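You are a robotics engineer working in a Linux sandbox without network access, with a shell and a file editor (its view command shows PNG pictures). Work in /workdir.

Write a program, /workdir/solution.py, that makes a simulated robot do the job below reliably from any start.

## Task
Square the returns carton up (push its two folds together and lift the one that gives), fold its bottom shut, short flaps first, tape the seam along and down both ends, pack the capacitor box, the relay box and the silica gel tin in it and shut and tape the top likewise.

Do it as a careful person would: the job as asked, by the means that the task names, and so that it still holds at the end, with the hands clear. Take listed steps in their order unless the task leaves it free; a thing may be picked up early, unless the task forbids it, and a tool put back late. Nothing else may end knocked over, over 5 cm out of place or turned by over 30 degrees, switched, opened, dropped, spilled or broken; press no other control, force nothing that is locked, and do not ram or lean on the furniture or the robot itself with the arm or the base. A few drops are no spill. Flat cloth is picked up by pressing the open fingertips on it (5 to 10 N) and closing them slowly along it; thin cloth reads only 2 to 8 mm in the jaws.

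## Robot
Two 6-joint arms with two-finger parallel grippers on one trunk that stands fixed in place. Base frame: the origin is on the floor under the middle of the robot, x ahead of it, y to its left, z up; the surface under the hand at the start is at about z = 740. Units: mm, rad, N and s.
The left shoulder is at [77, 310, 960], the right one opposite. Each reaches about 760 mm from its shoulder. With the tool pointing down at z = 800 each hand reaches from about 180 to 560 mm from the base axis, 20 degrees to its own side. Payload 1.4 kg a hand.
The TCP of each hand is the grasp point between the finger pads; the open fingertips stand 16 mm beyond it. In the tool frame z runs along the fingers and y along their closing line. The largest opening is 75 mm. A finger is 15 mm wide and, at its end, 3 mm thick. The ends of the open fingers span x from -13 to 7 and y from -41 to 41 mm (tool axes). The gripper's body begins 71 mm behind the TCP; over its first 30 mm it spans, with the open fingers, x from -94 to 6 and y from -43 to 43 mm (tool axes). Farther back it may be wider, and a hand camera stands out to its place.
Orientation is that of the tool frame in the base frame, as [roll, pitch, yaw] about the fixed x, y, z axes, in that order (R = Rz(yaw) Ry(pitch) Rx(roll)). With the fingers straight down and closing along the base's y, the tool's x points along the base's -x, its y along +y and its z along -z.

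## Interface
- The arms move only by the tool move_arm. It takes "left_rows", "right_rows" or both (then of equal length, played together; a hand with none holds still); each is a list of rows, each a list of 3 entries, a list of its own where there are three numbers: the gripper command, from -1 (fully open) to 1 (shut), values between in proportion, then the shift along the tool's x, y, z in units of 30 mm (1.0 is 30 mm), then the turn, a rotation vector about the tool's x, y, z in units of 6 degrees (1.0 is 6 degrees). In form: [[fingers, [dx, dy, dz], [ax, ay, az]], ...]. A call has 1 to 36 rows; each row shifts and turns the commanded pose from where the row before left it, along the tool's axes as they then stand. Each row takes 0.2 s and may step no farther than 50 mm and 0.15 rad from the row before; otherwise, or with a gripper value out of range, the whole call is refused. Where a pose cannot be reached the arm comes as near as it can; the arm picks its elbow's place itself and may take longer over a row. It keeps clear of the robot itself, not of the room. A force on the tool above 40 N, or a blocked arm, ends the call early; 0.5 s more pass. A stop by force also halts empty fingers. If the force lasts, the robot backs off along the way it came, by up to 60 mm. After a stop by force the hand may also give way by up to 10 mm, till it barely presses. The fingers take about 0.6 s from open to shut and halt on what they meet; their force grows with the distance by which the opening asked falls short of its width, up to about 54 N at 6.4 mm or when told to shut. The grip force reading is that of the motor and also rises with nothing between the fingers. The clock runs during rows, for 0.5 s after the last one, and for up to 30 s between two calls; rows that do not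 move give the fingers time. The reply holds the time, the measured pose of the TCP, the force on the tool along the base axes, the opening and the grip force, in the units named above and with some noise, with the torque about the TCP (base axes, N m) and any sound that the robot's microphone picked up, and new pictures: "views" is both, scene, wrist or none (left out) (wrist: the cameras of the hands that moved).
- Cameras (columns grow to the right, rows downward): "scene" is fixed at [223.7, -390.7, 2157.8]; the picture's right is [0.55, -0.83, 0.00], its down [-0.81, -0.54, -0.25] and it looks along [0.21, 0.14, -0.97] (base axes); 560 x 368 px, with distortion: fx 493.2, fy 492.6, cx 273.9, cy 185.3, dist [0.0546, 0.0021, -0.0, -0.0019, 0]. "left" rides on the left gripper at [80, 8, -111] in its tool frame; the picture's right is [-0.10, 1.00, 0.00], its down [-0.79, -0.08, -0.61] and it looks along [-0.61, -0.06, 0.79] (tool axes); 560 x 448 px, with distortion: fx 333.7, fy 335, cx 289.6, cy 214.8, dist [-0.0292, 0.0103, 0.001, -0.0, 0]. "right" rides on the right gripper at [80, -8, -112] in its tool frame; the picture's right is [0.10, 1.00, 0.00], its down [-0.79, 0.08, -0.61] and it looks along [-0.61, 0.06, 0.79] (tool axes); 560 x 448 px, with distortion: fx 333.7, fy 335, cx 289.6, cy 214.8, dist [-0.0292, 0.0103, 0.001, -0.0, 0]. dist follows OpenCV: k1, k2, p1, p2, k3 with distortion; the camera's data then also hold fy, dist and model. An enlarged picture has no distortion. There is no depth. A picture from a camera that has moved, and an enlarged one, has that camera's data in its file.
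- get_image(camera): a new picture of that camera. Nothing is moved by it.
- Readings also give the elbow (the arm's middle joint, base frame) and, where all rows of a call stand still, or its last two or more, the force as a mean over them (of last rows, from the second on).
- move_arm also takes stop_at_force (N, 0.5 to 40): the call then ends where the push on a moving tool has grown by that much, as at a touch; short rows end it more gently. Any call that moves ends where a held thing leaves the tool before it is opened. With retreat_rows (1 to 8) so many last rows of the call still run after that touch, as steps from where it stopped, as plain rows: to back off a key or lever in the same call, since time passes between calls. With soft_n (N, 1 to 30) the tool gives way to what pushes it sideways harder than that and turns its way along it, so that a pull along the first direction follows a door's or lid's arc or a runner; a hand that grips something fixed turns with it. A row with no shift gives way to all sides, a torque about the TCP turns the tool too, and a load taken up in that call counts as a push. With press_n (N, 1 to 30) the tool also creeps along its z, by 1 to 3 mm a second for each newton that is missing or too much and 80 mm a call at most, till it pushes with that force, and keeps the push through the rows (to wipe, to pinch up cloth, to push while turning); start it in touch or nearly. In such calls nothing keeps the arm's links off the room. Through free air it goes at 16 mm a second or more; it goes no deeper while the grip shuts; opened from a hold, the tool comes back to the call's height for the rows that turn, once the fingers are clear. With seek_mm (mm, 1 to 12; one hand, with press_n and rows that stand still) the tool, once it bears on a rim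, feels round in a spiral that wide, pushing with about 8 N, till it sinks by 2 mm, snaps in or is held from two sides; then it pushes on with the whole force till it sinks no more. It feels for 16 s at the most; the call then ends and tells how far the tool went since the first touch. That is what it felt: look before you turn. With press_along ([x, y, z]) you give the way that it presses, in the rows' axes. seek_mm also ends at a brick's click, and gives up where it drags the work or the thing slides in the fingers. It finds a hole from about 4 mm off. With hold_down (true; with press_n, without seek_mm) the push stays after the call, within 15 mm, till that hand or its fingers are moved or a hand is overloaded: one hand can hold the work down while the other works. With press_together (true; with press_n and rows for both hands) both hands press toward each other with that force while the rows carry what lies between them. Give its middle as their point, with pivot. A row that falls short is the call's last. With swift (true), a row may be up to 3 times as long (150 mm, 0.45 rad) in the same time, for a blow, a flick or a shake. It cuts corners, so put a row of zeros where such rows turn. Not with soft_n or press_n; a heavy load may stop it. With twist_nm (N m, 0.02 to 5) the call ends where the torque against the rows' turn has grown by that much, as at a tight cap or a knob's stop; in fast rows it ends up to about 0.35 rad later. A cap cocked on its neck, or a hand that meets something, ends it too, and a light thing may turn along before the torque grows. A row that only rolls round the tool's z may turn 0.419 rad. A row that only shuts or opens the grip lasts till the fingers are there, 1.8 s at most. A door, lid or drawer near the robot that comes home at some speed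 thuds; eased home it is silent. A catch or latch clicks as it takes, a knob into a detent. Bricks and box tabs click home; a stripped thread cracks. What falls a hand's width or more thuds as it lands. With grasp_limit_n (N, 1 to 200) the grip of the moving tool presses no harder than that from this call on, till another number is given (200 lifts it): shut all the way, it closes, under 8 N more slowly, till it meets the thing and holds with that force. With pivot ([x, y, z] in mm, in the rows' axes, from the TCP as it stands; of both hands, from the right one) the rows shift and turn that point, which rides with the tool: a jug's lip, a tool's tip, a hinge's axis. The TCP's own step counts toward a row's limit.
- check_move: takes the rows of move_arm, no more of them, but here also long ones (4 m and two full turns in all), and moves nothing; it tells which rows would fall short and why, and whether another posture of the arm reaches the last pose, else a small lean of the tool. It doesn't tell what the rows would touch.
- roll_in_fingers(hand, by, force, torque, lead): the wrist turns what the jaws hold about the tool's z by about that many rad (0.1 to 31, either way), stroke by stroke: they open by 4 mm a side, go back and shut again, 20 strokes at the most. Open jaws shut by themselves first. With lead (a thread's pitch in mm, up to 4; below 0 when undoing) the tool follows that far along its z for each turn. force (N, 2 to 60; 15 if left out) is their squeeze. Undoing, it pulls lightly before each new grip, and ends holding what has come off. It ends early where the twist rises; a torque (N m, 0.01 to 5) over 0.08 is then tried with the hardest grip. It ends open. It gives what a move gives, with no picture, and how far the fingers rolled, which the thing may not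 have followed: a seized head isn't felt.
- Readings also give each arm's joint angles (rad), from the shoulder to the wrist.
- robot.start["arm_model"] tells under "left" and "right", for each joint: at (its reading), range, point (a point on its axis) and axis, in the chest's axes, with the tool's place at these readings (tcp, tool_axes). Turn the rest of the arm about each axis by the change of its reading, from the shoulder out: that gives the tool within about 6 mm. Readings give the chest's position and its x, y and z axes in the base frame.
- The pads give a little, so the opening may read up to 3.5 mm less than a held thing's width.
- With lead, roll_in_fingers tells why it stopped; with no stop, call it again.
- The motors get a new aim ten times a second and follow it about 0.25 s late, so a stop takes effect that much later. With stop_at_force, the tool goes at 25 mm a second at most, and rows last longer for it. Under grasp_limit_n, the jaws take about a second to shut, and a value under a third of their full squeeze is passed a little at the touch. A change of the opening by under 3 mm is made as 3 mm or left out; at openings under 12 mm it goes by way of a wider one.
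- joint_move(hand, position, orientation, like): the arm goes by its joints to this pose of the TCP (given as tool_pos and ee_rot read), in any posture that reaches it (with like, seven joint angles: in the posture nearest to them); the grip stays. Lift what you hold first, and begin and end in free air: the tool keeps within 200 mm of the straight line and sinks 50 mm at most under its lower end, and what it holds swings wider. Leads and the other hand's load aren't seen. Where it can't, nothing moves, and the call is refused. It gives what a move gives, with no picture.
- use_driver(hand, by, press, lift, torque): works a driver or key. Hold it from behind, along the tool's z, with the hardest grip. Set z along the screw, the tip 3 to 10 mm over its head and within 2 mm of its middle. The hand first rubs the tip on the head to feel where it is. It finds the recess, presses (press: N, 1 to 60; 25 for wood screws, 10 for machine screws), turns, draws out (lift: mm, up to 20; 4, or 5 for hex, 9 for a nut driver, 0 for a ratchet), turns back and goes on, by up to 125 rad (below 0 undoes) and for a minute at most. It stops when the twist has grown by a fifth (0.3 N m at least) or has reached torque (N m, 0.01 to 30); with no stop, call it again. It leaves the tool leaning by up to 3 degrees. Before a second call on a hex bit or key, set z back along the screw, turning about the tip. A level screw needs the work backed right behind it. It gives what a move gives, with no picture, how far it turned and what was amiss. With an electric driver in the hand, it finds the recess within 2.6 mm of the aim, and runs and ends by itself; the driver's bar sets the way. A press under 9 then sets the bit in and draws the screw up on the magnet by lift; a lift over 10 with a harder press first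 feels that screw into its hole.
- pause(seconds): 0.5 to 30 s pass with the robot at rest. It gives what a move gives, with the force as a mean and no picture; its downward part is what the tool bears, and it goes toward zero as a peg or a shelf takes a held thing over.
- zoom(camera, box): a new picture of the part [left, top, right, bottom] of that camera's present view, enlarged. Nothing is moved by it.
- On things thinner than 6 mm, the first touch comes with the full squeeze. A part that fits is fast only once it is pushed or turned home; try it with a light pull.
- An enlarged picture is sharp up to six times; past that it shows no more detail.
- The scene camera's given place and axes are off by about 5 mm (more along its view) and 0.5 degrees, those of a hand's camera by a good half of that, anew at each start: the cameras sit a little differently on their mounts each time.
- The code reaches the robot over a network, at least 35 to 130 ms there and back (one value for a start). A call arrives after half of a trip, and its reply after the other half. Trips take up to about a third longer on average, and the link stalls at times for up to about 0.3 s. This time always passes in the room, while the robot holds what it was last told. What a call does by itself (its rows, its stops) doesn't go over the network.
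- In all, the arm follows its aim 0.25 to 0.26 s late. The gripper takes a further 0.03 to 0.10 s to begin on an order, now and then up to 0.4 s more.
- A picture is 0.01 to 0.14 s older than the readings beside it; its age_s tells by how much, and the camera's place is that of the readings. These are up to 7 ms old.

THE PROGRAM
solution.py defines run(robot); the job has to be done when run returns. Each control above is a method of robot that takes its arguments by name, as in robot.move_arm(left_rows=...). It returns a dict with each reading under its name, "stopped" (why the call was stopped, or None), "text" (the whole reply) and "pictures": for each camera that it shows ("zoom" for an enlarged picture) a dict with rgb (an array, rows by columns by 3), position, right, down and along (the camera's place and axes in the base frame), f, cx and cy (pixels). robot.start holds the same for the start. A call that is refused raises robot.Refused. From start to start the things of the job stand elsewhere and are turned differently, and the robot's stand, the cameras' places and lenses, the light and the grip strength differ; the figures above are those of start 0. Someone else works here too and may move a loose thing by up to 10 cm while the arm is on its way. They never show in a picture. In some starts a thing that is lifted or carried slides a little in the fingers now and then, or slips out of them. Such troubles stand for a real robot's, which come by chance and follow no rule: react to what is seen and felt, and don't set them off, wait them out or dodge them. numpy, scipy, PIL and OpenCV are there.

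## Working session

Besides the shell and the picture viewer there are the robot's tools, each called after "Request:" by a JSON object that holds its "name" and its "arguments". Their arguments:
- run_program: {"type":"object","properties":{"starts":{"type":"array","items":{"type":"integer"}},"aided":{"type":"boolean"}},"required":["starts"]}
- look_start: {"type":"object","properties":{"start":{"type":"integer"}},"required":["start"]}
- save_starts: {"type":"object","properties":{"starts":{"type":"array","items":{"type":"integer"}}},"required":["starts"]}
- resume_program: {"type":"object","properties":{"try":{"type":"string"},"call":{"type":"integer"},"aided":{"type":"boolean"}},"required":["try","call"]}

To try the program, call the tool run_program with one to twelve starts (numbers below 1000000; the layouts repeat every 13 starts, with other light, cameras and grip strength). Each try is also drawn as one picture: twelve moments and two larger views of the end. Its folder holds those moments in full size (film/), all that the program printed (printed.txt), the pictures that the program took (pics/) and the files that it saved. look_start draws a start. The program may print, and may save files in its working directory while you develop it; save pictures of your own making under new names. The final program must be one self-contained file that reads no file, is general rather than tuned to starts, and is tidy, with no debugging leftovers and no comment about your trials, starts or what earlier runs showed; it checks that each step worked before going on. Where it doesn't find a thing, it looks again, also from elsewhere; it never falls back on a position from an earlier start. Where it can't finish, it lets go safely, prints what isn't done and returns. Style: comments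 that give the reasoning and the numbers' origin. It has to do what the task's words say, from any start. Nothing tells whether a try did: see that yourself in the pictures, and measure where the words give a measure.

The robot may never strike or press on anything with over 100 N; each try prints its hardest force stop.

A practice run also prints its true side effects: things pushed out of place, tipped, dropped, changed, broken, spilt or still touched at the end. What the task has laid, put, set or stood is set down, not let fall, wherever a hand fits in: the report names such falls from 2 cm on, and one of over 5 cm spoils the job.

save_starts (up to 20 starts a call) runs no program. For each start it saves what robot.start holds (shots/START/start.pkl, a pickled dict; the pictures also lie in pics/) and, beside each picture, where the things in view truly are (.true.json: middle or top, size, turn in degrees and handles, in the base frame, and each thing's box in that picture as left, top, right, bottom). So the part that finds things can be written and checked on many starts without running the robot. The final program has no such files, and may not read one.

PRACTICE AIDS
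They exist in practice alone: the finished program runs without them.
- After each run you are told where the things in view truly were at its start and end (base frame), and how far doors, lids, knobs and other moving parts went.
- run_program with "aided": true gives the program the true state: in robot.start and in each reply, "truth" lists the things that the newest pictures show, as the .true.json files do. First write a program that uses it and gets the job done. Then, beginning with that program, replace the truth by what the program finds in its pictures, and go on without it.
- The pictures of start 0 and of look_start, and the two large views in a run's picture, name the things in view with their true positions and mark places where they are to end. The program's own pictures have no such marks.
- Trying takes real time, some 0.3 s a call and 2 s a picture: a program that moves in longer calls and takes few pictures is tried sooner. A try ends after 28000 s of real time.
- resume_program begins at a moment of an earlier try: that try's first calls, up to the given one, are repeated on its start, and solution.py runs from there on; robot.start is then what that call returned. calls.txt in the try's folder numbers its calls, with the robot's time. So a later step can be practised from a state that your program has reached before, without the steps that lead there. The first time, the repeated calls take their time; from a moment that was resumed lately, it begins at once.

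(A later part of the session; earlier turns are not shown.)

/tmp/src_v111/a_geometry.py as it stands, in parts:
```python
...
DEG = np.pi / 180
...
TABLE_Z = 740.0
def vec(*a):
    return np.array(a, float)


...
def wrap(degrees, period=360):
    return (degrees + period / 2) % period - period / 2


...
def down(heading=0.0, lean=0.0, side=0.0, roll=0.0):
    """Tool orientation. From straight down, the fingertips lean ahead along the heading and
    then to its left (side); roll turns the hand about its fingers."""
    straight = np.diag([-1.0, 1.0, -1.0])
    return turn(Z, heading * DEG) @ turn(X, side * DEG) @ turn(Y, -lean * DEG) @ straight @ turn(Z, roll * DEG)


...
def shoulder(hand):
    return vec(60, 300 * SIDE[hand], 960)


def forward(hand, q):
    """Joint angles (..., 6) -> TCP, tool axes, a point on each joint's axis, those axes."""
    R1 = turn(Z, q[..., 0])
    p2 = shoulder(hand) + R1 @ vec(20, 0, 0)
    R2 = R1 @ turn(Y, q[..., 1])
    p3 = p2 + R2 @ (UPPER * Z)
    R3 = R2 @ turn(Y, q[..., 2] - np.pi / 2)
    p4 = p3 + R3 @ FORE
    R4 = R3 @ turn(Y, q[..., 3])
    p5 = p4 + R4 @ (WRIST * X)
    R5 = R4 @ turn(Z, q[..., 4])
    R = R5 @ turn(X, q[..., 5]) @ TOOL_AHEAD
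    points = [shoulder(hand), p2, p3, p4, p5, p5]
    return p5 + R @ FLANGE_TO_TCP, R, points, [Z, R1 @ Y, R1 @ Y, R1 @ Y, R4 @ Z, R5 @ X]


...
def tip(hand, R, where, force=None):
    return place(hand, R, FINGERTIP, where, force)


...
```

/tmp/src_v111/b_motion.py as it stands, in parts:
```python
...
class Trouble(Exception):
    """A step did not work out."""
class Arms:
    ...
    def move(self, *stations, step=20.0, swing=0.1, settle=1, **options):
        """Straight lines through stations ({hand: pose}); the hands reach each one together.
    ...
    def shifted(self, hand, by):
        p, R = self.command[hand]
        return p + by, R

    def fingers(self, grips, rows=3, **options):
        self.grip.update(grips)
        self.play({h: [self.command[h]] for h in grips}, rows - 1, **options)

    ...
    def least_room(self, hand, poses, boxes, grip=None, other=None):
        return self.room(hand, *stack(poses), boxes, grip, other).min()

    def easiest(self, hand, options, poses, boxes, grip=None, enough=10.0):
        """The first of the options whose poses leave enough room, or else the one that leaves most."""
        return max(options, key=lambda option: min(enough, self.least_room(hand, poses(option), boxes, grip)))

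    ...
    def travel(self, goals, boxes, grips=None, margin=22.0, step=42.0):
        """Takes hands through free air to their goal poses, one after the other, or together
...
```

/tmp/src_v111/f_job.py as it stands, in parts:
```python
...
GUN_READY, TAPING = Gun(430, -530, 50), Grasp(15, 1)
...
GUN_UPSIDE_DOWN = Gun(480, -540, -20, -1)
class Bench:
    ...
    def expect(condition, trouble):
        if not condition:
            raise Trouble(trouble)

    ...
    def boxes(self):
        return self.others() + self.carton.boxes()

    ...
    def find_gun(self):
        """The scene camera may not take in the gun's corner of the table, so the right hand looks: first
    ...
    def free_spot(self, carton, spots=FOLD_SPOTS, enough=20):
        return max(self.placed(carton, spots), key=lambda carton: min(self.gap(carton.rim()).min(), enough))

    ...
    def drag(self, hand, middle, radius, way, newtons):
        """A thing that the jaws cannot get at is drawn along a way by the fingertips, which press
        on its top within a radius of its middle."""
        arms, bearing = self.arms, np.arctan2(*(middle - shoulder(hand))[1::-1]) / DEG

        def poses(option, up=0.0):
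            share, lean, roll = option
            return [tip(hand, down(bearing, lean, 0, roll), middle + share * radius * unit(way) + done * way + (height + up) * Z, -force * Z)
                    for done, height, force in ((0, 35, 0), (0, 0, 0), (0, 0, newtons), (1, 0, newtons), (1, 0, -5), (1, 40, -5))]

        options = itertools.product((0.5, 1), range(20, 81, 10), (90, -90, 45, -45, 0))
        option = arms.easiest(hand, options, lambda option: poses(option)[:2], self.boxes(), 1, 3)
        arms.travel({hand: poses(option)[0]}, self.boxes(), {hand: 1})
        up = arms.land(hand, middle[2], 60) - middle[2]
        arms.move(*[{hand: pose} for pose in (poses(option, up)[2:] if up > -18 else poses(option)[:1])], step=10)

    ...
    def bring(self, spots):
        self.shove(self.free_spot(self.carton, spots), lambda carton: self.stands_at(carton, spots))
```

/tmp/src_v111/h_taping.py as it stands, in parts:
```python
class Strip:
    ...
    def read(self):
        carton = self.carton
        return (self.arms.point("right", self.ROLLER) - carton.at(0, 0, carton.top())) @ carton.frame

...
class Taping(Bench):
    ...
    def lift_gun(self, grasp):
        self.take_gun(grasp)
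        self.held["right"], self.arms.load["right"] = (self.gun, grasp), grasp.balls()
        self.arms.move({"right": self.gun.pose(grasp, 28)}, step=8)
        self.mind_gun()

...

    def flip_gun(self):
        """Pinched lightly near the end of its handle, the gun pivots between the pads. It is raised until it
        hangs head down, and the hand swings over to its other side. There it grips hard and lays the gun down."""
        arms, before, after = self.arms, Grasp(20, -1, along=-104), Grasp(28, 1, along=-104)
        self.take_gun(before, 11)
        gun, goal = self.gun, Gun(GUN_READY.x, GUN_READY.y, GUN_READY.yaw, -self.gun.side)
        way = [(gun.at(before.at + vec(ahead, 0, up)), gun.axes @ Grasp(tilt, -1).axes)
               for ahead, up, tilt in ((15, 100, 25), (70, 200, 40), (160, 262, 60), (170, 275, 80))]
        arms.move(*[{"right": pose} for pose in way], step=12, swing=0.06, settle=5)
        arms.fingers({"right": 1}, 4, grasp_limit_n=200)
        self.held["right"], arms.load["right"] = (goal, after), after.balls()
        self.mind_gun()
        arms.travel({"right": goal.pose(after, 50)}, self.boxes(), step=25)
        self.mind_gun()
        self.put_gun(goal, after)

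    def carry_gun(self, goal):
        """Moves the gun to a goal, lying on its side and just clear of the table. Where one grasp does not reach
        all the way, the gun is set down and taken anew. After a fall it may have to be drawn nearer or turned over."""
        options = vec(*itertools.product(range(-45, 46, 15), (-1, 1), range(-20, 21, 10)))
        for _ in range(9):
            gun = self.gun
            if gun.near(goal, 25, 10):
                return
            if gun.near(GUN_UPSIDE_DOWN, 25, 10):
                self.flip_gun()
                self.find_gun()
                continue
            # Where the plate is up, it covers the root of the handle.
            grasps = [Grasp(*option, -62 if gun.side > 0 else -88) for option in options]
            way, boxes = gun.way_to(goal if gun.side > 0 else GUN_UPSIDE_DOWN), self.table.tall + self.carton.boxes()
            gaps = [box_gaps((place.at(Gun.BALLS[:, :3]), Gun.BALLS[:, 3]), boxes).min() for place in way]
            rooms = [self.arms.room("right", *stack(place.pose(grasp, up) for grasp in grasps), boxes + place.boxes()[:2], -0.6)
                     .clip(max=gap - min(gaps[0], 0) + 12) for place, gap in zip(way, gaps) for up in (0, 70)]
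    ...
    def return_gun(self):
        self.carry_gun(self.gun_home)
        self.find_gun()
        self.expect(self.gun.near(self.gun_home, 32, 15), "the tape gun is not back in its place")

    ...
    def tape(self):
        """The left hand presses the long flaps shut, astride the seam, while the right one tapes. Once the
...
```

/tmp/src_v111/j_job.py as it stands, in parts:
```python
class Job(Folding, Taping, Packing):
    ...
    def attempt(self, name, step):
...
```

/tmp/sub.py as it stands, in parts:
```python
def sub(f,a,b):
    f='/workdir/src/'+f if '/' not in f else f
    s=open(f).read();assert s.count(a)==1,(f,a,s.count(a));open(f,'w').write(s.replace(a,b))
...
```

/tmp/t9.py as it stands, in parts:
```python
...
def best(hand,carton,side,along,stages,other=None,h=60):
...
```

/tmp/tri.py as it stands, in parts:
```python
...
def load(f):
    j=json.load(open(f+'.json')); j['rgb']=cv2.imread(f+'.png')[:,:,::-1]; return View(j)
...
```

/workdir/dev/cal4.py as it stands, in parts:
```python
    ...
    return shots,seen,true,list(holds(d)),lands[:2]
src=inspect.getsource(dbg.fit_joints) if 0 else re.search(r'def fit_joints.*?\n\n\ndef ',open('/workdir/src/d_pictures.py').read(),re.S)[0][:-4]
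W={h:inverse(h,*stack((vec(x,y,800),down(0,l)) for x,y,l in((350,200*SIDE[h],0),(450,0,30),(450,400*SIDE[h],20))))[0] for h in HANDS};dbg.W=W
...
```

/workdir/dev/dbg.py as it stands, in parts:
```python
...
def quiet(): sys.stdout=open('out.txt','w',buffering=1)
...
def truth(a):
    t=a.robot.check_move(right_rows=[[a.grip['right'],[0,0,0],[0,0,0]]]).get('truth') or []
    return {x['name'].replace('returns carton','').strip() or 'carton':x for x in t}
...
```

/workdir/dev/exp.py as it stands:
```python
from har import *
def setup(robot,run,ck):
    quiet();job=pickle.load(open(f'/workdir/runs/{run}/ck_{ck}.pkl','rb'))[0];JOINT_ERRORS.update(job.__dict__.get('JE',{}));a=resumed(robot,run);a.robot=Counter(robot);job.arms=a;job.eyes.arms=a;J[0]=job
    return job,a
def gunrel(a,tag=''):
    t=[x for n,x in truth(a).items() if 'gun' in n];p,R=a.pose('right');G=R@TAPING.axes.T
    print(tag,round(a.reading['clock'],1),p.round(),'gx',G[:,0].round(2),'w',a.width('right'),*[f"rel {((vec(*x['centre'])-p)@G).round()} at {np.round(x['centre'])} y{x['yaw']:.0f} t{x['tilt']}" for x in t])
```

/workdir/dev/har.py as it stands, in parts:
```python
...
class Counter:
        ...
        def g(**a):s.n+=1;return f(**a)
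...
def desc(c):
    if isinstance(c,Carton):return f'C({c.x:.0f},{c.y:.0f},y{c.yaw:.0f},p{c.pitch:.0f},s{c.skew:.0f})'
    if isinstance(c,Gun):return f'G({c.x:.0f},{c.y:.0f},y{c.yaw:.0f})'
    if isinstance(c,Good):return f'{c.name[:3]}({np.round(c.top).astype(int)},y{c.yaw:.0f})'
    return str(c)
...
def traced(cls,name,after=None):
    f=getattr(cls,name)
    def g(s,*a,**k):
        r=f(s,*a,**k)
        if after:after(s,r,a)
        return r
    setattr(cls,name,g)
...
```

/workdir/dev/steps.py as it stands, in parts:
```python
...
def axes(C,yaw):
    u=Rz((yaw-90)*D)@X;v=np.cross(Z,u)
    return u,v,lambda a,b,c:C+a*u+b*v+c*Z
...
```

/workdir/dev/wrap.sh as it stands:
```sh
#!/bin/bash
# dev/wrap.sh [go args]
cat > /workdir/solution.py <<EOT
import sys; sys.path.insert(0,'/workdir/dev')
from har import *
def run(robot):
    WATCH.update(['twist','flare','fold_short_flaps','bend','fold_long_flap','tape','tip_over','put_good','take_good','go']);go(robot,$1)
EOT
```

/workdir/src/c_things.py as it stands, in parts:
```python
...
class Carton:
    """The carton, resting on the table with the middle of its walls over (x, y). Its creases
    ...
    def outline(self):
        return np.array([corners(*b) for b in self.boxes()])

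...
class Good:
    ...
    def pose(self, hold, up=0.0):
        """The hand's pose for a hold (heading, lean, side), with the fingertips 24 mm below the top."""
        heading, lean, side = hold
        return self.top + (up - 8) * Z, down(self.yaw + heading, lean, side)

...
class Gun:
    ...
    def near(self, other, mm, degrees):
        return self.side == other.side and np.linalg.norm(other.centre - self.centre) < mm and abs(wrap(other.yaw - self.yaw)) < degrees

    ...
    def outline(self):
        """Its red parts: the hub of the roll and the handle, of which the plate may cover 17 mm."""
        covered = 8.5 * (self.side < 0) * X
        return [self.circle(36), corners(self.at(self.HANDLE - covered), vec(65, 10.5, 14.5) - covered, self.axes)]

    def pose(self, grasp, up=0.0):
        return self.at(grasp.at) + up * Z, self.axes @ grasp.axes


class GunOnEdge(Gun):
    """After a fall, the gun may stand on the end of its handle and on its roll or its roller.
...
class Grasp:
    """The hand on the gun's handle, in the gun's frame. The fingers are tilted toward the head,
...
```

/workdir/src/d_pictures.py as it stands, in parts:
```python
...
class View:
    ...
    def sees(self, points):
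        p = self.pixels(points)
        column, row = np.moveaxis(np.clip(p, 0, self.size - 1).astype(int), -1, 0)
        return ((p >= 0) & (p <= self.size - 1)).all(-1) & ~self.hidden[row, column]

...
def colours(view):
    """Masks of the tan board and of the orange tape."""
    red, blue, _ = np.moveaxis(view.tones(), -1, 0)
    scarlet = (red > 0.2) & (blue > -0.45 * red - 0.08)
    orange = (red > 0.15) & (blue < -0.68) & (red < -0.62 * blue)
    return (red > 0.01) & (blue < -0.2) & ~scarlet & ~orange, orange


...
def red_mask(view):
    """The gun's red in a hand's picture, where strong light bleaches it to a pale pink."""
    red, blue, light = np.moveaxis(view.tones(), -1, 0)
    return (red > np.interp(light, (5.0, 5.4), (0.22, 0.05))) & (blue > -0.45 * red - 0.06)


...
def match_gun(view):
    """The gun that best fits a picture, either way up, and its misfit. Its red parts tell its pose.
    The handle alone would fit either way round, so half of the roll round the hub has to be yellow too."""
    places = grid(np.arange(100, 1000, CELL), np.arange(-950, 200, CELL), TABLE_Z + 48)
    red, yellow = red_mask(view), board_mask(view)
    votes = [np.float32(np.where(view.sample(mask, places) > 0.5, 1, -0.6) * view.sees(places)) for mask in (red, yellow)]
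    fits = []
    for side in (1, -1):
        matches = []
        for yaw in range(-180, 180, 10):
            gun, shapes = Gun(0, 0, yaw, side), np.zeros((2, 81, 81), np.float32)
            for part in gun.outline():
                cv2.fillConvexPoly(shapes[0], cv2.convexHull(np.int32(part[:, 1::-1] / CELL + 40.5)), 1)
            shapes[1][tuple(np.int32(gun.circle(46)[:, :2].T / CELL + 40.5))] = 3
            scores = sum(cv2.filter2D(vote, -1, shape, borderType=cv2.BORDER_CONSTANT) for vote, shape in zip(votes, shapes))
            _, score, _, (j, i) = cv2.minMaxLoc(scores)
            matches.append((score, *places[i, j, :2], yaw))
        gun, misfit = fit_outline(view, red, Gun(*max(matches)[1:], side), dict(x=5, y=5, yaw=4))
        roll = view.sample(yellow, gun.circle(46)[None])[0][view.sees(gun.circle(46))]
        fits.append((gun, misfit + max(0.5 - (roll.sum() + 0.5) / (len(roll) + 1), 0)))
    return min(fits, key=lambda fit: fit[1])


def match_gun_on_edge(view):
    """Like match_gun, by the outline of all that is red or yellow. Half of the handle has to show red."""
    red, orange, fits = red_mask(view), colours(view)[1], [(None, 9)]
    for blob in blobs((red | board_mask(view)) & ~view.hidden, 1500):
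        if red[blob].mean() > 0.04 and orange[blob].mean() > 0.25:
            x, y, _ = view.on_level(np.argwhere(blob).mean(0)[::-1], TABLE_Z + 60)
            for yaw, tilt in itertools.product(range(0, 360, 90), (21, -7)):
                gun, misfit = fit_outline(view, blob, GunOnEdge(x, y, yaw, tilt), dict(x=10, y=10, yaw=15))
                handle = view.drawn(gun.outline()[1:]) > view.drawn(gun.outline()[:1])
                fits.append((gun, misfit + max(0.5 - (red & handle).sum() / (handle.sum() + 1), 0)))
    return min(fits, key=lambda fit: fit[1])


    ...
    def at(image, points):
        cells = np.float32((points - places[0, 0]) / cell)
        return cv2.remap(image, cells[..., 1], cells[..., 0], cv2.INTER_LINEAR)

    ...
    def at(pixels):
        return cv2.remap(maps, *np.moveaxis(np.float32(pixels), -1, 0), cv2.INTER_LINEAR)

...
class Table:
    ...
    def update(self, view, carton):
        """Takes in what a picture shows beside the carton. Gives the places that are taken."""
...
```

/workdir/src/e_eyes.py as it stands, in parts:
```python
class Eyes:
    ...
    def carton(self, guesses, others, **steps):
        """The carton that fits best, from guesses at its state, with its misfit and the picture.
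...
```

View /tmp/a.png

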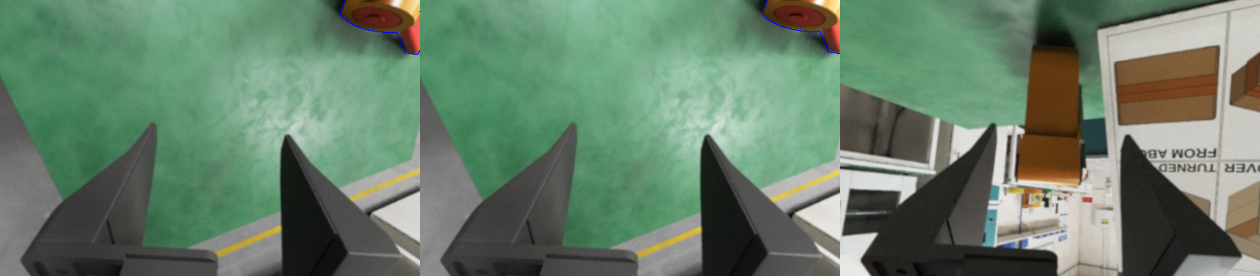

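```bash
cd /workdir; python3 - <<'E'
import sys; sys.path.insert(0,'dev')
from sub import *
sub('d_pictures.py','''        fits.append((gun, misfit + max(0.5 - (roll.sum() + 0.5) / (len(roll) + 1), 0)))
    return min(fits, key=lambda fit: fit[1])


def match_gun_on_edge(view):
    """Like match_gun, by the outline of all that is red or yellow. Half of the handle has to show red."""
    red, orange, fits = red_mask(view), colours(view)[1], [(None, 9)]
''','''        fits.append((gun, misfit + max(0.5 - (roll.sum() + 0.5) / (len(roll) + 1), 0)))
    if min(misfit for _, misfit in fits) > 0.4:
        fits += fits_on_edge(view)
    return min(fits, key=lambda fit: fit[1])


def fits_on_edge(view):
    """Fits a standing gun to each patch of red and orange. Half of its handle has to show red,
    and since its outline is less telling than that of the red parts, its misfit counts more."""
    red, orange, fits = red_mask(view), colours(view)[1], []
''')
sub('d_pictures.py','''                fits.append((gun, misfit + max(0.5 - (red & handle).sum() / (handle.sum() + 1), 0)))
    return min(fits, key=lambda fit: fit[1])
''','''                fits.append((gun, 1.4 * misfit + max(0.5 - (red & handle).sum() / (handle.sum() + 1), 0)))
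    return fits
''')
sub('a_geometry.py','''def forward(hand, q):
''','''def bearing_of(hand, point):
    return np.arctan2(*(point - shoulder(hand))[1::-1]) / DEG


def forward(hand, q):
''')
sub('f_job.py','''        arms, bearing = self.arms, np.arctan2(*(middle - shoulder(hand))[1::-1]) / DEG
''','''        arms, bearing = self.arms, bearing_of(hand, middle)
''')
sub('h_taping.py','''    def flip_gun(self):
''','''    def topple_gun(self):
        """A gun that stands on its edge is pushed over, toward its place if the hand can get behind it.
        The fingertip passes 90 mm above the table, which is well over the gun once it lies."""
        arms, gun = self.arms, self.gun
        aim = gun.at(vec(50, 0, 0)) * vec(1, 1, 0) + (TABLE_Z + 90) * Z
        across = gun.axes[:, 2] * np.sign(gun.axes[:, 2] @ (GUN_READY.centre - aim))

        def poses(option):
            sign, heading, lean, roll = option
            R = down(bearing_of("right", aim) + heading, lean, 0, roll)
            return [tip("right", R, aim + sign * by * across + up * Z) for by, up in ((-75, 70), (-75, 0), (45, 0), (45, 70))]

        options = itertools.product((1, -1), (0, -25, 25), range(20, 71, 10), (0, 90, -90))
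        way = poses(arms.easiest("right", options, lambda option: poses(option)[:2], self.boxes(), 1, 8))
        arms.travel({"right": way[0]}, self.boxes(), {"right": 1})
        arms.move(*[{"right": pose} for pose in way[1:]], step=8)

    def flip_gun(self):
''')
sub('h_taping.py','''            if gun.near(goal, 25, 10):
                return
            if gun.near(GUN_UPSIDE_DOWN, 25, 10):
''','''            if isinstance(gun, GunOnEdge):
                self.topple_gun()
                self.find_gun()
                continue
            if gun.near(goal, 25, 10):
                return
            if gun.near(GUN_UPSIDE_DOWN, 25, 10):
''')
E
cat > /tmp/edge2.py <<'E'
import sys,glob,pickle,time,re; sys.path.insert(0,'/workdir/dev')
from dbg import *
from multiprocessing import Pool
def one(a):
    f,lying=a
    v=pickle.load(open(f,'rb'))
    if v.size[1]!=448:return None
    t=time.time();g,m=min(fits_on_edge(v)+[(None,9)],key=lambda f:f[1])
    return f[5:-8],lying,g and (round(g.x),round(g.y),round(wrap(g.yaw)),g.tilt,[float(round(v.sees(p).mean(),1)) for p in g.outline()]),round(m,2),round(time.time()-t,1)
if __name__=='__main__':
    J=[]
    for d in sorted(glob.glob('runs/10[2-9]_*')+glob.glob('runs/11[0]_*')):
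        try:L=open(d+'/out.txt').read().split('\n')
        except:continue
        for a,b in zip(L,L[1:]):
            if 'match_gun' in b and 'fit v' in a:
                m=float(b.split()[-1])
                if m>0.12:J.append((d+'/'+a.split()[1]+'.pkl',b.split('match_gun')[1]))
    print(len(J))
    R=[r for r in Pool(2).map(one,J) if r]
    print(len(R),'with candidates',sum(r[2] is not None for r in R))
    for r in sorted(R,key=lambda r:r[3]):
        if r[3]<0.6:print(*r)
E
OMP_NUM_THREADS=1 python3 /tmp/edge2.py; python3 dev/ck.py 112 159 7; grep -n "Trying\|^== " runs/112_start159/out.txt | head -20
```

```text
153
145 with candidates 50
108_start131/v046  G(813,-489,y-45) 1 0.81 (770, -464, 151, 21, [0.3, 0.9]) 0.06 3.0
108_start131/v030  G(813,-487,y-46) 1 0.91 (770, -463, 151, 21, [0.3, 0.9]) 0.07 2.8
108_start131/v038  G(811,-487,y-45) 1 0.88 (771, -465, 151, 21, [0.3, 0.6]) 0.07 2.6
108_start131/v054  G(813,-487,y-46) 1 0.91 (770, -463, 151, 21, [0.3, 0.9]) 0.07 4.1
108_start131/v023  G(700,-494,y120) 1 0.16 (672, -500, 145, 21, [0.7, 1.0]) 0.23 2.7
108_start131/v064  G(851,-489,y175) 1 0.81 (773, -465, 147, 21, [0.7, 0.5]) 0.27 2.7
108_start131/v061  G(740,-110,y-40) 1 1.0 (777, -468, 144, 21, [1.0, 1.0]) 0.28 2.7
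108_start131/v059  G(882,-488,y-11) -1 1.29 (774, -464, 146, 21, [0.5, 1.0]) 0.31 3.0
108_start131/v015  G(451,-560,y123) -1 0.14 (401, -410, 125, -7, [0.0, 0.5]) 0.41 3.8
109_start147/v006  G(444,-706,y10) 1 0.13 (428, -690, 32, 21, [0.6, 0.5]) 0.44 2.5
108_start131/v079  G(729,-645,y-175) -1 0.46 (619, -496, 130, -7, [0.1, 0.5]) 0.48 3.2
108_start131/v058  G(898,-462,y-7) 1 0.86 (778, -468, 148, 21, [0.7, 1.0]) 0.49 3.1
109_start146/v006  G(489,-681,y-10) 1 0.14 (458, -663, 7, 21, [0.7, 0.5]) 0.49 2.6
108_start131/v082  G(731,-651,y-175) -1 0.49 (649, -537, 131, 21, [0.2, 1.0]) 0.59 3.2
call 195 clock 456.6 ['195 457.4 s check_move\n']
1:== 0 find the things call=0 t=0 real=0 cpu=0
11:== 1 open the carton call=50 t=69 real=73 cpu=10
57:== 2 stand it up call=96 t=187 real=249 cpu=30
69:== 3 square it up call=109 t=222 real=289 cpu=35
83:== 4 fold the bottom's short flaps call=123 t=262 real=350 cpu=38
107:== 5 fold the bottom's far flap call=148 t=343 real=448 cpu=46
132:== 6 fold the bottom's near flap call=174 t=406 real=538 cpu=53
153:== 7 tape the bottom call=195 t=457 real=604 cpu=58
258:Trying to tape the bottom: an arm was stopped on its way.
290:Trying to tape the bottom: the tape gun is not to be found.
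332:Trying to tape the bottom: the tape gun is not to be found.
382:Trying to tape the bottom: the tape gun is not to be found.
432:Trying to tape the bottom: the tape gun is not to be found.
482:Trying to tape the bottom: the tape gun is not to be found.
532:Trying to tape the bottom: the tape gun is not to be found.
```

```bash
cd /workdir; dev/wrap.sh "last=7"; cat solution.py; cat dev/drop_exp.py
```

```text
import sys; sys.path.insert(0,'/workdir/dev')
from har import *
def run(robot):
    WATCH.update(['twist','flare','fold_short_flaps','bend','fold_long_flap','tape','tip_over','put_good','take_good','go']);go(robot,last=7)
import sys; sys.path.insert(0,'/workdir/dev')
from exp import *
def G(tag):
    t=[x for n,x in truth(J[0].arms).items() if 'gun' in n];g=J[0].gun;print('GUN',tag,round(J[0].arms.reading['clock']),desc(g),g and g.side,[(x['centre'],x['yaw'],x['tilt']) for x in t])
def run(robot):
  try:run2(robot)
  except Exception:traceback.print_exc(file=sys.stdout,limit=-2)
def start(robot):
    quiet();job=pickle.load(open('/workdir/runs/102_start131/ck_7.pkl','rb'))[0];JOINT_ERRORS.update(job.JE);job.arms.robot=Counter(robot);J[0]=job;job.missed=0*Z
    return job,job.arms
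def run2(robot):
    job,a=start(robot);VERB[0]=1
    job.bring(TAPE_SPOTS);job.carry_gun(GUN_READY)
    traced(Bench,'find_gun',lambda s,r,a:G('true'))
    for frac in FRACS:
        def step():
            if job.trial:return job.carry_gun(GUN_READY)
            job.lift_gun(TAPING)
            def cut(paths,*k,**o):
                del a.play
                a.play({h:v[:max(1,int(len(v)*frac))] for h,v in paths.items()},0);a.fingers({'right':.2},2);a.wait(1);a.fingers({'right':1});return False
            a.unsure.clear();a.play=cut
            a.travel({'right':Strip(job,job.carton.but(flaps=SHUT)).pose(172,-66,-8)},job.boxes())
        print('== drop',frac)
        if not job.attempt('drop',step):print('GAVE UP');break
        job.find_gun()
FRACS=(.55,.75,.9,1,.65,.82)
```

Request:
{"name": "resume_program", "arguments": {"try": "112_start159", "call": 195, "aided": true}}

```text
start 159: the program ran to its end; ended at 657 s after 132 calls; force stops 0; side effects: none; picture: runs/113_start159/film.png
truly, at the start (base frame, mm): returns carton middle [476.0, -154.0, 742.0], turned -54.0 degrees; capacitor box middle [585.0, 170.0, 769.0], turned 16.0 degrees; returns carton inside top [440.0, -180.0, 828.0], turned -54.0 degrees; relay box middle [505.0, 101.0, 766.0], turned -76.0 degrees; silica gel tin middle [374.0, 95.0, 771.0], turned 38.0 degrees; returns carton left bottom flap middle [383.0, -178.0, 749.0], turned to 0.0 degrees (shut 90.0, open 0.0); returns carton front bottom flap middle [400.0, -209.0, 742.0], turned to 0.0 degrees (shut 90.0, open 0.0); returns carton left wall middle [456.0, -126.0, 749.0], turned to 2.0 degrees (shut 90.0, open 0.0); returns carton back bottom flap middle [500.0, -347.0, 752.0], turned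 to 0.0 degrees (shut 90.0, open 0.0); returns carton left top flap middle [529.0, -73.0, 749.0], turned to 0.0 degrees (shut 90.0, open 0.0); returns carton back wall middle [576.0, -292.0, 752.0], turned to 178.0 degrees (shut 90.0, open 0.0); returns carton front top flap middle [552.0, -99.0, 742.0], turned to 0.0 degrees (shut 90.0, open 0.0); returns carton back top flap middle [652.0, -237.0, 752.0], turned to 0.0 degrees (shut 90.0, open 0.0); returns board middle [503.0, 101.0, 744.0], turned -76.0 degrees
truly, at the end (base frame, mm): returns carton middle [406.0, -247.0, 876.0], turned -43.0 degrees; capacitor box middle [585.0, 170.0, 769.0], turned 16.0 degrees; returns carton inside top [465.0, -184.0, 921.0], turned -43.0 degrees; relay box middle [505.0, 101.0, 766.0], turned -76.0 degrees; silica gel tin middle [374.0, 95.0, 771.0], turned 38.0 degrees; returns carton right wall middle [556.0, -268.0, 876.0], turned to 88.6 degrees (shut 90.0, open 0.0); returns carton right bottom flap middle [525.0, -238.0, 923.0], turned to 90.0 degrees (shut 90.0, open 0.0); returns carton left wall middle [378.0, -102.0, 876.0], turned to 88.6 degrees (shut 90.0, open 0.0); returns carton left bottom flap middle [409.0, -132.0, 923.0], turned to 90.0 degrees (shut 90.0, open 0.0); returns carton front bottom flap middle [436.0, -216.0, 927.0], turned to 90.2 degrees (shut 90.0, open 0.0); returns carton left top flap middle [378.0, -102.0, 787.0], turned to 0.0 degrees (shut 90.0, open 0.0); returns carton right top flap middle [556.0, -268.0, 787.0], turned to -0.0 degrees (shut 90.0, open 0.0); returns carton back bottom flap middle [498.0, -154.0, 927.0], turned to 90.3 degrees (shut 90.0, open 0.0); returns carton front top flap middle [406.0, -247.0, 783.0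], turned to 0.1 degrees (shut 90.0, open 0.0); returns carton back wall middle [527.0, -123.0, 876.0], turned to 91.4 degrees (shut 90.0, open 0.0); red tape gun middle [444.0, -535.0, 769.0], turned 50.0 degrees
truly, parts that move: returns carton left bottom flap turns from 90 (shut) to 0 (open) degrees: 0 at the start, -19.1 to 121.9 on the way, 90 at the end; returns carton front bottom flap turns from 90 (shut) to 0 (open) degrees: 0 at the start, -8.3 to 90.3 on the way, 90.2 at the end; returns carton left wall turns from 90 (shut) to 0 (open) degrees: 2 at the start, 2 to 128.8 on the way, 88.6 at the end; returns carton back bottom flap turns from 90 (shut) to 0 (open) degrees: 0 at the start, -10.1 to 90.3 on the way, 90.3 at the end; returns carton left top flap turns from 90 (shut) to 0 (open) degrees: 0 at the start, 0 to 0 on the way, 0 at the end; returns carton back wall turns from 90 (shut) to 0 (open) degrees: 178 at the start, 51.2 to 178 on the way, 91.4 at the end; returns carton front top flap turns from 90 (shut) to 0 (open) degrees: 0 at the start, -2.1 to 7.7 on the way, 0.1 at the end; returns carton back top flap turns from 90 (shut) to 0 (open) degrees: 0 at the start, 0 to 2.4 on the way, 2.1 at the end
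```

```bash
cd /workdir; grep -n "Trying\|match_gun\|  gun \|topple\|taped\|END" runs/113_start159/out.txt | cut -c1-150
```

```text
115:      taped seam True
116:      taped tail left 56
117:      taped tail right 56
118:END t=657
```

```bash
cd /workdir; sed -n '250,266p' runs/112_start159/out.txt | cut -c1-200; sed -n '345,367p' runs/112_start159/calls.txt | tr '\n' ';'; cat dev/exp.py | head -30
```

```text
     @ [-136,-58,52] sh [-1,0,0] F [-5,-1,2] t [6,-6,-3] e [14,1,6] rip 17 roller[-138 0 -59] true-read[4 5 -7] sw50 tilt-1 skew-4 C[22 23] y6 r0
     @ [-136,-67,52] sh [0,0,0] F [-7,-1,2] t [6,-6,-3] e [15,1,6] rip 17 roller[-138 0 -68] true-read[4 5 -7] sw50 tilt-1 skew-4 C[22 23] y6 r0
   | heard: snap
     @ [-205,55,22] sh [-7,5,2] F [-1,0,1] t [6,-6,-5] e [15,1,6] rip 17 roller[-202 -4 49] true-read[2 0 -10] sw22 tilt-0 skew-6 C[22 23] y6 r0
  tape:269 t=623 | l [ 451 -102  987] e=[ 3 -2  0] F=[-1  2  0] w=0.6
   T  KBF=90 [ 409 -248  876] y48 t90 mid=[ 469. -185.] FBF=90 LBF=90 LW=88 gun[-187.    2.  196.] y-47 t90 RBF=90
     @ [190,45,12] sh [1,5,2] F [-2,-1,-1] t [6,-6,-5] e [15,1,6] rip 17 roller[183 -37 41] true-read[2 7 -8] sw10 tilt-0 skew-4 C[22 23] y6 r0
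   | heard: thud stopped in row 12 (right hand): the held thing left the tool; the commanded pose is now the measured one
Trying to tape the bottom: an arm was stopped on its way.
  back_off:29 t=638 | l [317 230 983] e=[0 0 0] F=[-1  0  0] w=0.6
  back_off:30 t=640 | l [317 230 983] e=[0 0 0] F=[-1  0  0] w=0.6
  back_off:29 t=640 | r [ 570 -534 1041] e=[0 0 0] F=[ 0  0 -1]
  back_off:30 t=642 | r [ 570 -534 1041] e=[0 0 0] F=[0 0 1]
   fit v030_fit C(456,-165,y50,p90,s87) 0.022
  look t=642 C(456,-165,y50,p90,s87)
   T  KBF=90 [ 409 -223  876] y49 t90 mid=[ 468. -159.] FBF=90 LBF=90 LW=88 RBF=90
   fit v031_fit G(660,-643,y-66) 1.520
345 677.3 s get_image;346 681.8 s move_arm;347 681.9 s get_image;348 684.9 s pause;349 685.9 s move_arm;350 686.9 s move_arm;351 687.9 s move_arm;352 689.0 s move_arm;353 689.8 s joint_move;354 694.8 s move_arm;355 694.9 s zoom;356 695.4 s check_move;357 697.9 s move_arm;358 698.0 s get_image;359 700.2 s move_arm;360 700.3 s get_image;361 701.3 s get_image;362 704.5 s move_arm;363 704.5 s get_image;364 707.4 s move_arm;365 707.5 s get_image;366 710.2 s move_arm;367 710.2 s get_image;from har import *
def setup(robot,run,ck):
    quiet();job=pickle.load(open(f'/workdir/runs/{run}/ck_{ck}.pkl','rb'))[0];JOINT_ERRORS.update(job.__dict__.get('JE',{}));a=resumed(robot,run);a.robot=Counter(robot);job.arms=a;job.eyes.arms=a;J[0]=job
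    return job,a
def gunrel(a,tag=''):
    t=[x for n,x in truth(a).items() if 'gun' in n];p,R=a.pose('right');G=R@TAPING.axes.T
    print(tag,round(a.reading['clock'],1),p.round(),'gx',G[:,0].round(2),'w',a.width('right'),*[f"rel {((vec(*x['centre'])-p)@G).round()} at {np.round(x['centre'])} y{x['yaw']:.0f} t{x['tilt']}" for x in t])
```

```bash
cd /workdir; sed -n '322,336p' runs/112_start159/calls.txt | tr '\n' ';'; cat > dev/edge_exp.py <<'E'
import sys; sys.path.insert(0,'/workdir/dev')
from exp import *
def G(tag):
    t=[x for n,x in truth(J[0].arms).items() if 'gun' in n];g=J[0].gun;print('GUN',tag,round(J[0].arms.reading['clock']),type(g).__name__,desc(g),g and g.side,[(x['centre'],x['yaw'],x['tilt']) for x in t])
def run(robot):
  try:run2(robot)
  except Exception:traceback.print_exc(file=sys.stdout,limit=-2)
def run2(robot):
    job,a=setup(robot,'112_start159',7);VERB[0]=1
    job.gun_home=job.gun;job.gun=GUN_READY;job.carton=Carton(456,-165,50,flaps=SHUT)
    traced(Bench,'find_gun',lambda s,r,a:G('true'))
    def step():
        job.expect(job.trial,'dropped');job.tape();job.return_gun()
    print(job.attempt('edge',step));G('end')
E
cp dev/edge_exp.py solution.py
```

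```text
322 641.6 s zoom;323 642.3 s check_move;324 643.1 s joint_move;325 647.1 s move_arm;326 647.2 s get_image;327 649.4 s move_arm;328 649.4 s get_image;329 650.4 s get_image;330 653.5 s move_arm;331 653.5 s get_image;332 656.5 s move_arm;333 656.6 s get_image;334 660.2 s move_arm;335 660.3 s get_image;336 663.9 s move_arm;
```

Request:
{"name": "resume_program", "arguments": {"try": "112_start159", "call": 323, "aided": true}}

```text
start 159: the program ran to its end; ended at 710 s after 34 calls; force stops 0; side effects: none; picture: runs/114_start159/film.png
truly, at the start (base frame, mm): returns carton middle [476.0, -154.0, 742.0], turned -54.0 degrees; capacitor box middle [585.0, 170.0, 769.0], turned 16.0 degrees; returns carton inside top [440.0, -180.0, 828.0], turned -54.0 degrees; relay box middle [505.0, 101.0, 766.0], turned -76.0 degrees; silica gel tin middle [374.0, 95.0, 771.0], turned 38.0 degrees; returns carton left bottom flap middle [383.0, -178.0, 749.0], turned to 0.0 degrees (shut 90.0, open 0.0); returns carton front bottom flap middle [400.0, -209.0, 742.0], turned to 0.0 degrees (shut 90.0, open 0.0); returns carton left wall middle [456.0, -126.0, 749.0], turned to 2.0 degrees (shut 90.0, open 0.0); returns carton back bottom flap middle [500.0, -347.0, 752.0], turned to 0.0 degrees (shut 90.0, open 0.0); returns carton left top flap middle [529.0, -73.0, 749.0], turned to 0.0 degrees (shut 90.0, open 0.0); returns carton back wall middle [576.0, -292.0, 752.0], turned to 178.0 degrees (shut 90.0, open 0.0); returns carton front top flap middle [552.0, -99.0, 742.0], turned to 0.0 degrees (shut 90.0, open 0.0); returns carton back top flap middle [652.0, -237.0, 752.0], turned to 0.0 degrees (shut 90.0, open 0.0); returns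 board middle [503.0, 101.0, 744.0], turned -76.0 degrees
truly, at the end (base frame, mm): returns carton middle [409.0, -248.0, 876.0], turned -42.0 degrees; capacitor box middle [585.0, 170.0, 769.0], turned 16.0 degrees; returns carton inside top [467.0, -184.0, 921.0], turned -42.0 degrees; relay box middle [505.0, 101.0, 766.0], turned -76.0 degrees; silica gel tin middle [374.0, 95.0, 771.0], turned 38.0 degrees; returns carton left wall middle [379.0, -103.0, 876.0], turned to 88.5 degrees (shut 90.0, open 0.0); returns carton left bottom flap middle [410.0, -133.0, 923.0], turned to 90.0 degrees (shut 90.0, open 0.0); returns carton left top flap middle [379.0, -103.0, 787.0], turned to 0.0 degrees (shut 90.0, open 0.0); returns carton front bottom flap middle [438.0, -216.0, 927.0], turned to 90.2 degrees (shut 90.0, open 0.0); returns carton back bottom flap middle [500.0, -154.0, 927.0], turned to 90.3 degrees (shut 90.0, open 0.0); returns carton back wall middle [529.0, -122.0, 876.0], turned to 91.5 degrees (shut 90.0, open 0.0); red tape gun middle [491.0, -666.0, 769.0], turned -10.0 degrees; returns carton front top flap middle [409.0, -248.0, 783.0], turned to 0.0 degrees (shut 90.0, open 0.0); returns carton back top flap middle [528.0, -124.0, 783.0], turned to 2.2 degrees (shut 90.0, open 0.0); returns board middle [503.0, 101.0, 744.0], turned -76.0 degrees; returns carton right bottom flap middle [528.0, -237.0, 923.0], turned to 90.0 degrees (shut 90.0, open 0.0)
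truly, parts that move: returns carton left bottom flap turns from 90 (shut) to 0 (open) degrees: 0 at the start, 0 to 90 on the way, 90 at the end; returns carton front bottom flap turns from 90 (shut) to 0 (open) degrees: 0 at the start, 0 to 90.3 on the way, 90.2 at the end; returns carton left wall turns from 90 (shut) to 0 (open) degrees: 2 at the start, 2 to 88.5 on the way, 88.5 at the end; returns carton back bottom flap turns from 90 (shut) to 0 (open) degrees: 0 at the start, 0 to 90.3 on the way, 90.3 at the end; returns carton left top flap turns from 90 (shut) to 0 (open) degrees: 0 at the start, 0 to 0 on the way, 0 at the end; returns carton back wall turns from 90 (shut) to 0 (open) degrees: 178 at the start, 91.5 to 178 on the way, 91.5 at the end; returns carton front top flap turns from 90 (shut) to 0 (open) degrees: 0 at the start, 0 to 0 on the way, 0 at the end; returns carton back top flap turns from 90 (shut) to 0 (open) degrees: 0 at the start, 0 to 2.5 on the way, 2.2 at the end
```

```bash
cd /workdir; grep -v "   fit\|   T " runs/114_start159/out.txt | cut -c1-170
```

```text
Trying to edge: dropped.
  back_off:29 t=648 | l [317 231 984] e=[0 0 0] F=[1 0 0] w=0.6
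  back_off:30 t=649 | l [317 231 984] e=[0 0 1] F=[-1  0 -1] w=0.6
  let_go:43 t=651 | r [ 395 -602  776] e=[-161  -69 -255] F=[ 1 -2 -1] w=36.8
   | right hand out of reach, approached as far as the arm can: row 15 (row 15: joint 6 at its end (1 is at the shoulder); short by 10.0 mm and 0.052 rad)
  back_off:29 STOP t=654 | r [ 361 -459  805] e=[0 0 0] F=[ 1 -2 -2] w=36.8
  back_off:30 t=661 | r [ 394 -602  835] e=[-2 -1 -1] F=[ 1 -1  0] w=36.8
  look t=661 C(458,-191,y48,p90,s90)
      match_gun G(398,-469,y2) 1 0.08
      gun G(398,-469,y2) 1
GUN true 665 Gun G(398,-469,y2) 1 [([408.0, -455.0, 769.0], 2.0, 0)]
  look t=665 C(459,-192,y48,p90,s90)
      taped seam True
      taped tail left 56
      taped tail right 56
  take_gun:138 t=687 | r [ 349 -482  807] e=[-1  0  1] F=[ 2 -1  1] w=59.8
  take_gun:139 t=690 | r [ 349 -480  766] e=[0 2 1] F=[ 1 -1  0] w=59.8
  take_gun:140 t=691 | r [ 350 -481  757] e=[0 1 1] F=[0 0 1] w=59.8
  take_gun:141 t=693 | r [ 349 -481  756] e=[0 1 0] F=[-1  0  0] w=21.8
  lift_gun:147 t=695 | r [ 340 -479  779] e=[-9  3 -4] F=[ 0 -1 -5] w=21.8
  carry_gun:222 t=699 | r [ 418 -680  776] e=[-9  4 -6] F=[ 1 -2 -4] w=21.8
WARN hits right -3 ball 40 row 6 of 7
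  put_gun:155 t=702 | r [ 427 -684  757] e=[-1  0  6] F=[-2  2  8] w=21.8
WARN hits right -3 ball 40 row 0 of 1
  put_gun:156 t=703 | r [ 427 -685  754] e=[-1  0  3] F=[-2  2  1] w=59.8
  put_gun:159 t=705 | r [ 427 -684  824] e=[0 0 0] F=[ 1  0 -1] w=59.8
      match_gun G(481,-678,y-11) 1 0.08
      gun G(481,-678,y-11) 1
GUN true 709 Gun G(481,-678,y-11) 1 [([491.0, -666.0, 769.0], -10.0, 0)]
True
GUN end 709 Gun G(481,-678,y-11) 1 [([491.0, -666.0, 769.0], -10.0, 0)]
```

```bash
cd /workdir; cat > dev/edge_exp.py <<'E'
import sys; sys.path.insert(0,'/workdir/dev')
from exp import *
def G(tag):
    t=[x for n,x in truth(J[0].arms).items() if 'gun' in n];g=J[0].gun;print('GUN',tag,round(J[0].arms.reading['clock']),type(g).__name__,desc(g),g and g.side,[(x['centre'],x['yaw'],x['tilt']) for x in t])
def run(robot):
  try:run2(robot)
  except Exception:traceback.print_exc(file=sys.stdout,limit=-2)
def start(robot):
    quiet();job=pickle.load(open('/workdir/runs/102_start131/ck_7.pkl','rb'))[0];JOINT_ERRORS.update(job.JE);job.arms.robot=Counter(robot);J[0]=job;job.missed=0*Z
    return job,job.arms
def plan(job,g):
    a=job.arms;best=[]
    for o in itertools.product(range(-45,46,15),(-1,1),range(-20,21,10),(-50,)):
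        gr=Grasp(*o);p,R=g.pose(gr,14)
        best.append((min(a.least_room('right',[job.gun.pose(gr),job.gun.pose(gr,70)],job.carton.boxes(),-.6),a.least_room('right',[(p,R),(p-70*R[:,2],R)],job.carton.boxes(),-.2)),o))
    return max(best)
def run2(robot):
    job,a=start(robot);VERB[0]=1
    job.bring(TAPE_SPOTS);job.carry_gun(GUN_READY)
    traced(Bench,'find_gun',lambda s,r,a:G('true'))
    for x,y,yaws in PL:
        def step():
            if job.trial:return job.carry_gun(GUN_READY)
            room,o,yaw=max((*plan(job,GunOnEdge(x,y,yaw,21)),yaw) for yaw in yaws);print('plan',room,o,yaw);g=GunOnEdge(x,y,yaw,21);gr=Grasp(*o)
            job.lift_gun(gr);a.travel({'right':g.pose(gr,70)},job.carton.boxes()+job.table.tall,step=25);a.move({'right':g.pose(gr,14)},step=5);a.fingers({'right':-.2},4)
            p,R=a.command['right'];a.move({'right':(p-70*R[:,2]+10*Z,R)},step=6);job.held.clear();a.load['right']=NOTHING;job.gun=g;G('stood')
            a.move({'right':a.shifted('right',150*Z)},step=15);job.gun=GUN_READY;raise Trouble('stood')
        print('== edge',x,y)
        if not job.attempt('edge',step):print('GAVE UP');break
        job.find_gun()
PL=[(600,-560,range(100,180,10)),(520,-600,range(-180,180,20)),(480,-520,range(-100,100,20))]
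if __name__=='__main__':
    job=pickle.load(open('/workdir/runs/102_start131/ck_7.pkl','rb'))[0];JOINT_ERRORS.update(job.JE);job.gun=GUN_READY;job.carton=job.free_spot(job.carton,TAPE_SPOTS)
    for x,y,yaws in PL:print([(yaw,round(r),o) for yaw in yaws for r,o in [plan(job,GunOnEdge(x,y,yaw,21))]])
E
OMP_NUM_THREADS=1 python3 dev/edge_exp.py
```

```text
[(100, 22, (-30, -1, 0, -50)), (110, 27, (-15, -1, 0, -50)), (120, 27, (-15, -1, 0, -50)), (130, 27, (-15, -1, 0, -50)), (140, 22, (-30, -1, 0, -50)), (150, 21, (-30, -1, 10, -50)), (160, 7, (-30, -1, 10, -50)), (170, -4, (-45, -1, 10, -50))]
[(-180, -64, (-45, 1, -20, -50)), (-160, -62, (-45, -1, -20, -50)), (-140, -92, (-45, -1, -20, -50)), (-120, -112, (-45, -1, -20, -50)), (-100, -116, (45, 1, -20, -50)), (-80, -96, (15, 1, -20, -50)), (-60, -84, (0, 1, -20, -50)), (-40, -37, (15, 1, -20, -50)), (-20, -13, (30, -1, -10, -50)), (0, 9, (-15, -1, -10, -50)), (20, 15, (-30, -1, 0, -50)), (40, 22, (-30, -1, 0, -50)), (60, 22, (-30, -1, 0, -50)), (80, 17, (-45, 1, 0, -50)), (100, 17, (-45, 1, 0, -50)), (120, 27, (-15, -1, 0, -50)), (140, 21, (-30, -1, 10, -50)), (160, 2, (-45, 1, 10, -50))]
[(-100, -86, (-45, -1, -20, -50)), (-80, -91, (-15, 1, -20, -50)), (-60, -80, (45, 1, -20, -50)), (-40, -39, (30, 1, -20, -50)), (-20, -29, (15, -1, -10, -50)), (0, -18, (-15, -1, -10, -50)), (20, 2, (0, -1, -10, -50)), (40, 9, (-15, -1, -10, -50)), (60, 11, (-30, -1, 0, -50)), (80, 4, (0, 1, -10, -50))]
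```

```bash
cd /workdir; sed -i 's/^PL=.*/PL=[(640,-590,[123]),(520,-600,[50]),(640,-480,[140,150])]/' dev/edge_exp.py; cp dev/edge_exp.py solution.py
```

```text
(no output)
```

Request:
{"name": "resume_program", "arguments": {"try": "102_start131", "call": 193, "aided": true}}

```text
start 131: the program ran to its end; ended at 758 s after 163 calls; force stops 0; side effects: none; picture: runs/115_start131/film.png
truly, at the start (base frame, mm): returns carton middle [414.0, -127.0, 742.0], turned -115.0 degrees; capacitor box middle [470.0, 149.0, 769.0], turned 34.0 degrees; returns carton inside top [374.0, -108.0, 828.0], turned -115.0 degrees; relay box middle [350.0, 190.0, 766.0], turned -103.0 degrees; silica gel tin middle [309.0, 97.0, 768.0], turned 163.0 degrees; returns carton front bottom flap middle [330.0, -87.0, 742.0], turned to 0.0 degrees (shut 90.0, open 0.0); returns carton left bottom flap middle [348.0, -57.0, 749.0], turned to 0.0 degrees (shut 90.0, open 0.0); returns carton back bottom flap middle [257.0, -240.0, 752.0], turned to 0.0 degrees (shut 90.0, open 0.0); returns carton left wall middle [429.0, -95.0, 749.0], turned to 2.0 degrees (shut 90.0, open 0.0); returns board middle [348.0, 191.0, 744.0], turned -103.0 degrees; returns carton back wall middle [341.0, -281.0, 752.0], turned to 178.0 degrees (shut 90.0, open 0.0); returns carton left top flap middle [511.0, -134.0, 749.0], turned to 0.0 degrees (shut 90.0, open 0.0); returns carton front top flap middle [499.0, -168.0, 742.0], turned to 0.0 degrees (shut 90.0, open 0.0); returns carton back top flap middle [426.0, -321.0, 752.0], turned to 0.0 degrees (shut 90.0, open 0.0)
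truly, at the end (base frame, mm): returns carton middle [362.0, -221.0, 876.0], turned -52.0 degrees; capacitor box middle [470.0, 149.0, 769.0], turned 34.0 degrees; returns carton inside top [430.0, -168.0, 921.0], turned -52.0 degrees; relay box middle [350.0, 190.0, 766.0], turned -103.0 degrees; silica gel tin middle [309.0, 97.0, 768.0], turned 163.0 degrees; red tape gun middle [436.0, -517.0, 769.0], turned 51.0 degrees; returns carton front bottom flap middle [389.0, -200.0, 954.0], turned to 52.3 degrees (shut 90.0, open 0.0); returns carton right bottom flap middle [478.0, -230.0, 925.0], turned to 87.5 degrees (shut 90.0, open 0.0); returns carton right wall middle [505.0, -264.0, 876.0], turned to 89.9 degrees (shut 90.0, open 0.0); returns board middle [348.0, 191.0, 744.0], turned -103.0 degrees; returns carton left wall middle [356.0, -72.0, 876.0], turned to 89.9 degrees (shut 90.0, open 0.0); returns carton left bottom flap middle [382.0, -106.0, 925.0], turned to 87.5 degrees (shut 90.0, open 0.0); returns carton front top flap middle [362.0, -221.0, 783.0], turned to 0.2 degrees (shut 90.0, open 0.0); returns carton right top flap middle [505.0, -264.0, 787.0], turned to 0.3 degrees (shut 90.0, open 0.0); returns carton back bottom flap middle [472.0, -136.0, 954.0], turned to 52.0 degrees (shut 90.0, open 0.0); returns carton left top flap middle [355.0, -71.0, 787.0], turned to -0.8 degrees (shut 90.0, open 0.0)
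truly, parts that move: returns carton front bottom flap turns from 90 (shut) to 0 (open) degrees: 0 at the start, -7.6 to 90.3 on the way, 52.3 at the end; returns carton left bottom flap turns from 90 (shut) to 0 (open) degrees: 0 at the start, -19.2 to 122.1 on the way, 87.5 at the end; returns carton back bottom flap turns from 90 (shut) to 0 (open) degrees: 0 at the start, -8.8 to 90.3 on the way, 52 at the end; returns carton left wall turns from 90 (shut) to 0 (open) degrees: 2 at the start, 2 to 132.2 on the way, 89.9 at the end; returns carton back wall turns from 90 (shut) to 0 (open) degrees: 178 at the start, 47.8 to 178 on the way, 90.1 at the end; returns carton left top flap turns from 90 (shut) to 0 (open) degrees: 0 at the start, -0.9 to 0.2 on the way, -0.8 at the end; returns carton front top flap turns from 90 (shut) to 0 (open) degrees: 0 at the start, -3.1 to 8 on the way, 0.2 at the end; returns carton back top flap turns from 90 (shut) to 0 (open) degrees: 0 at the start, 0 to 3.2 on the way, 0.9 at the end
```

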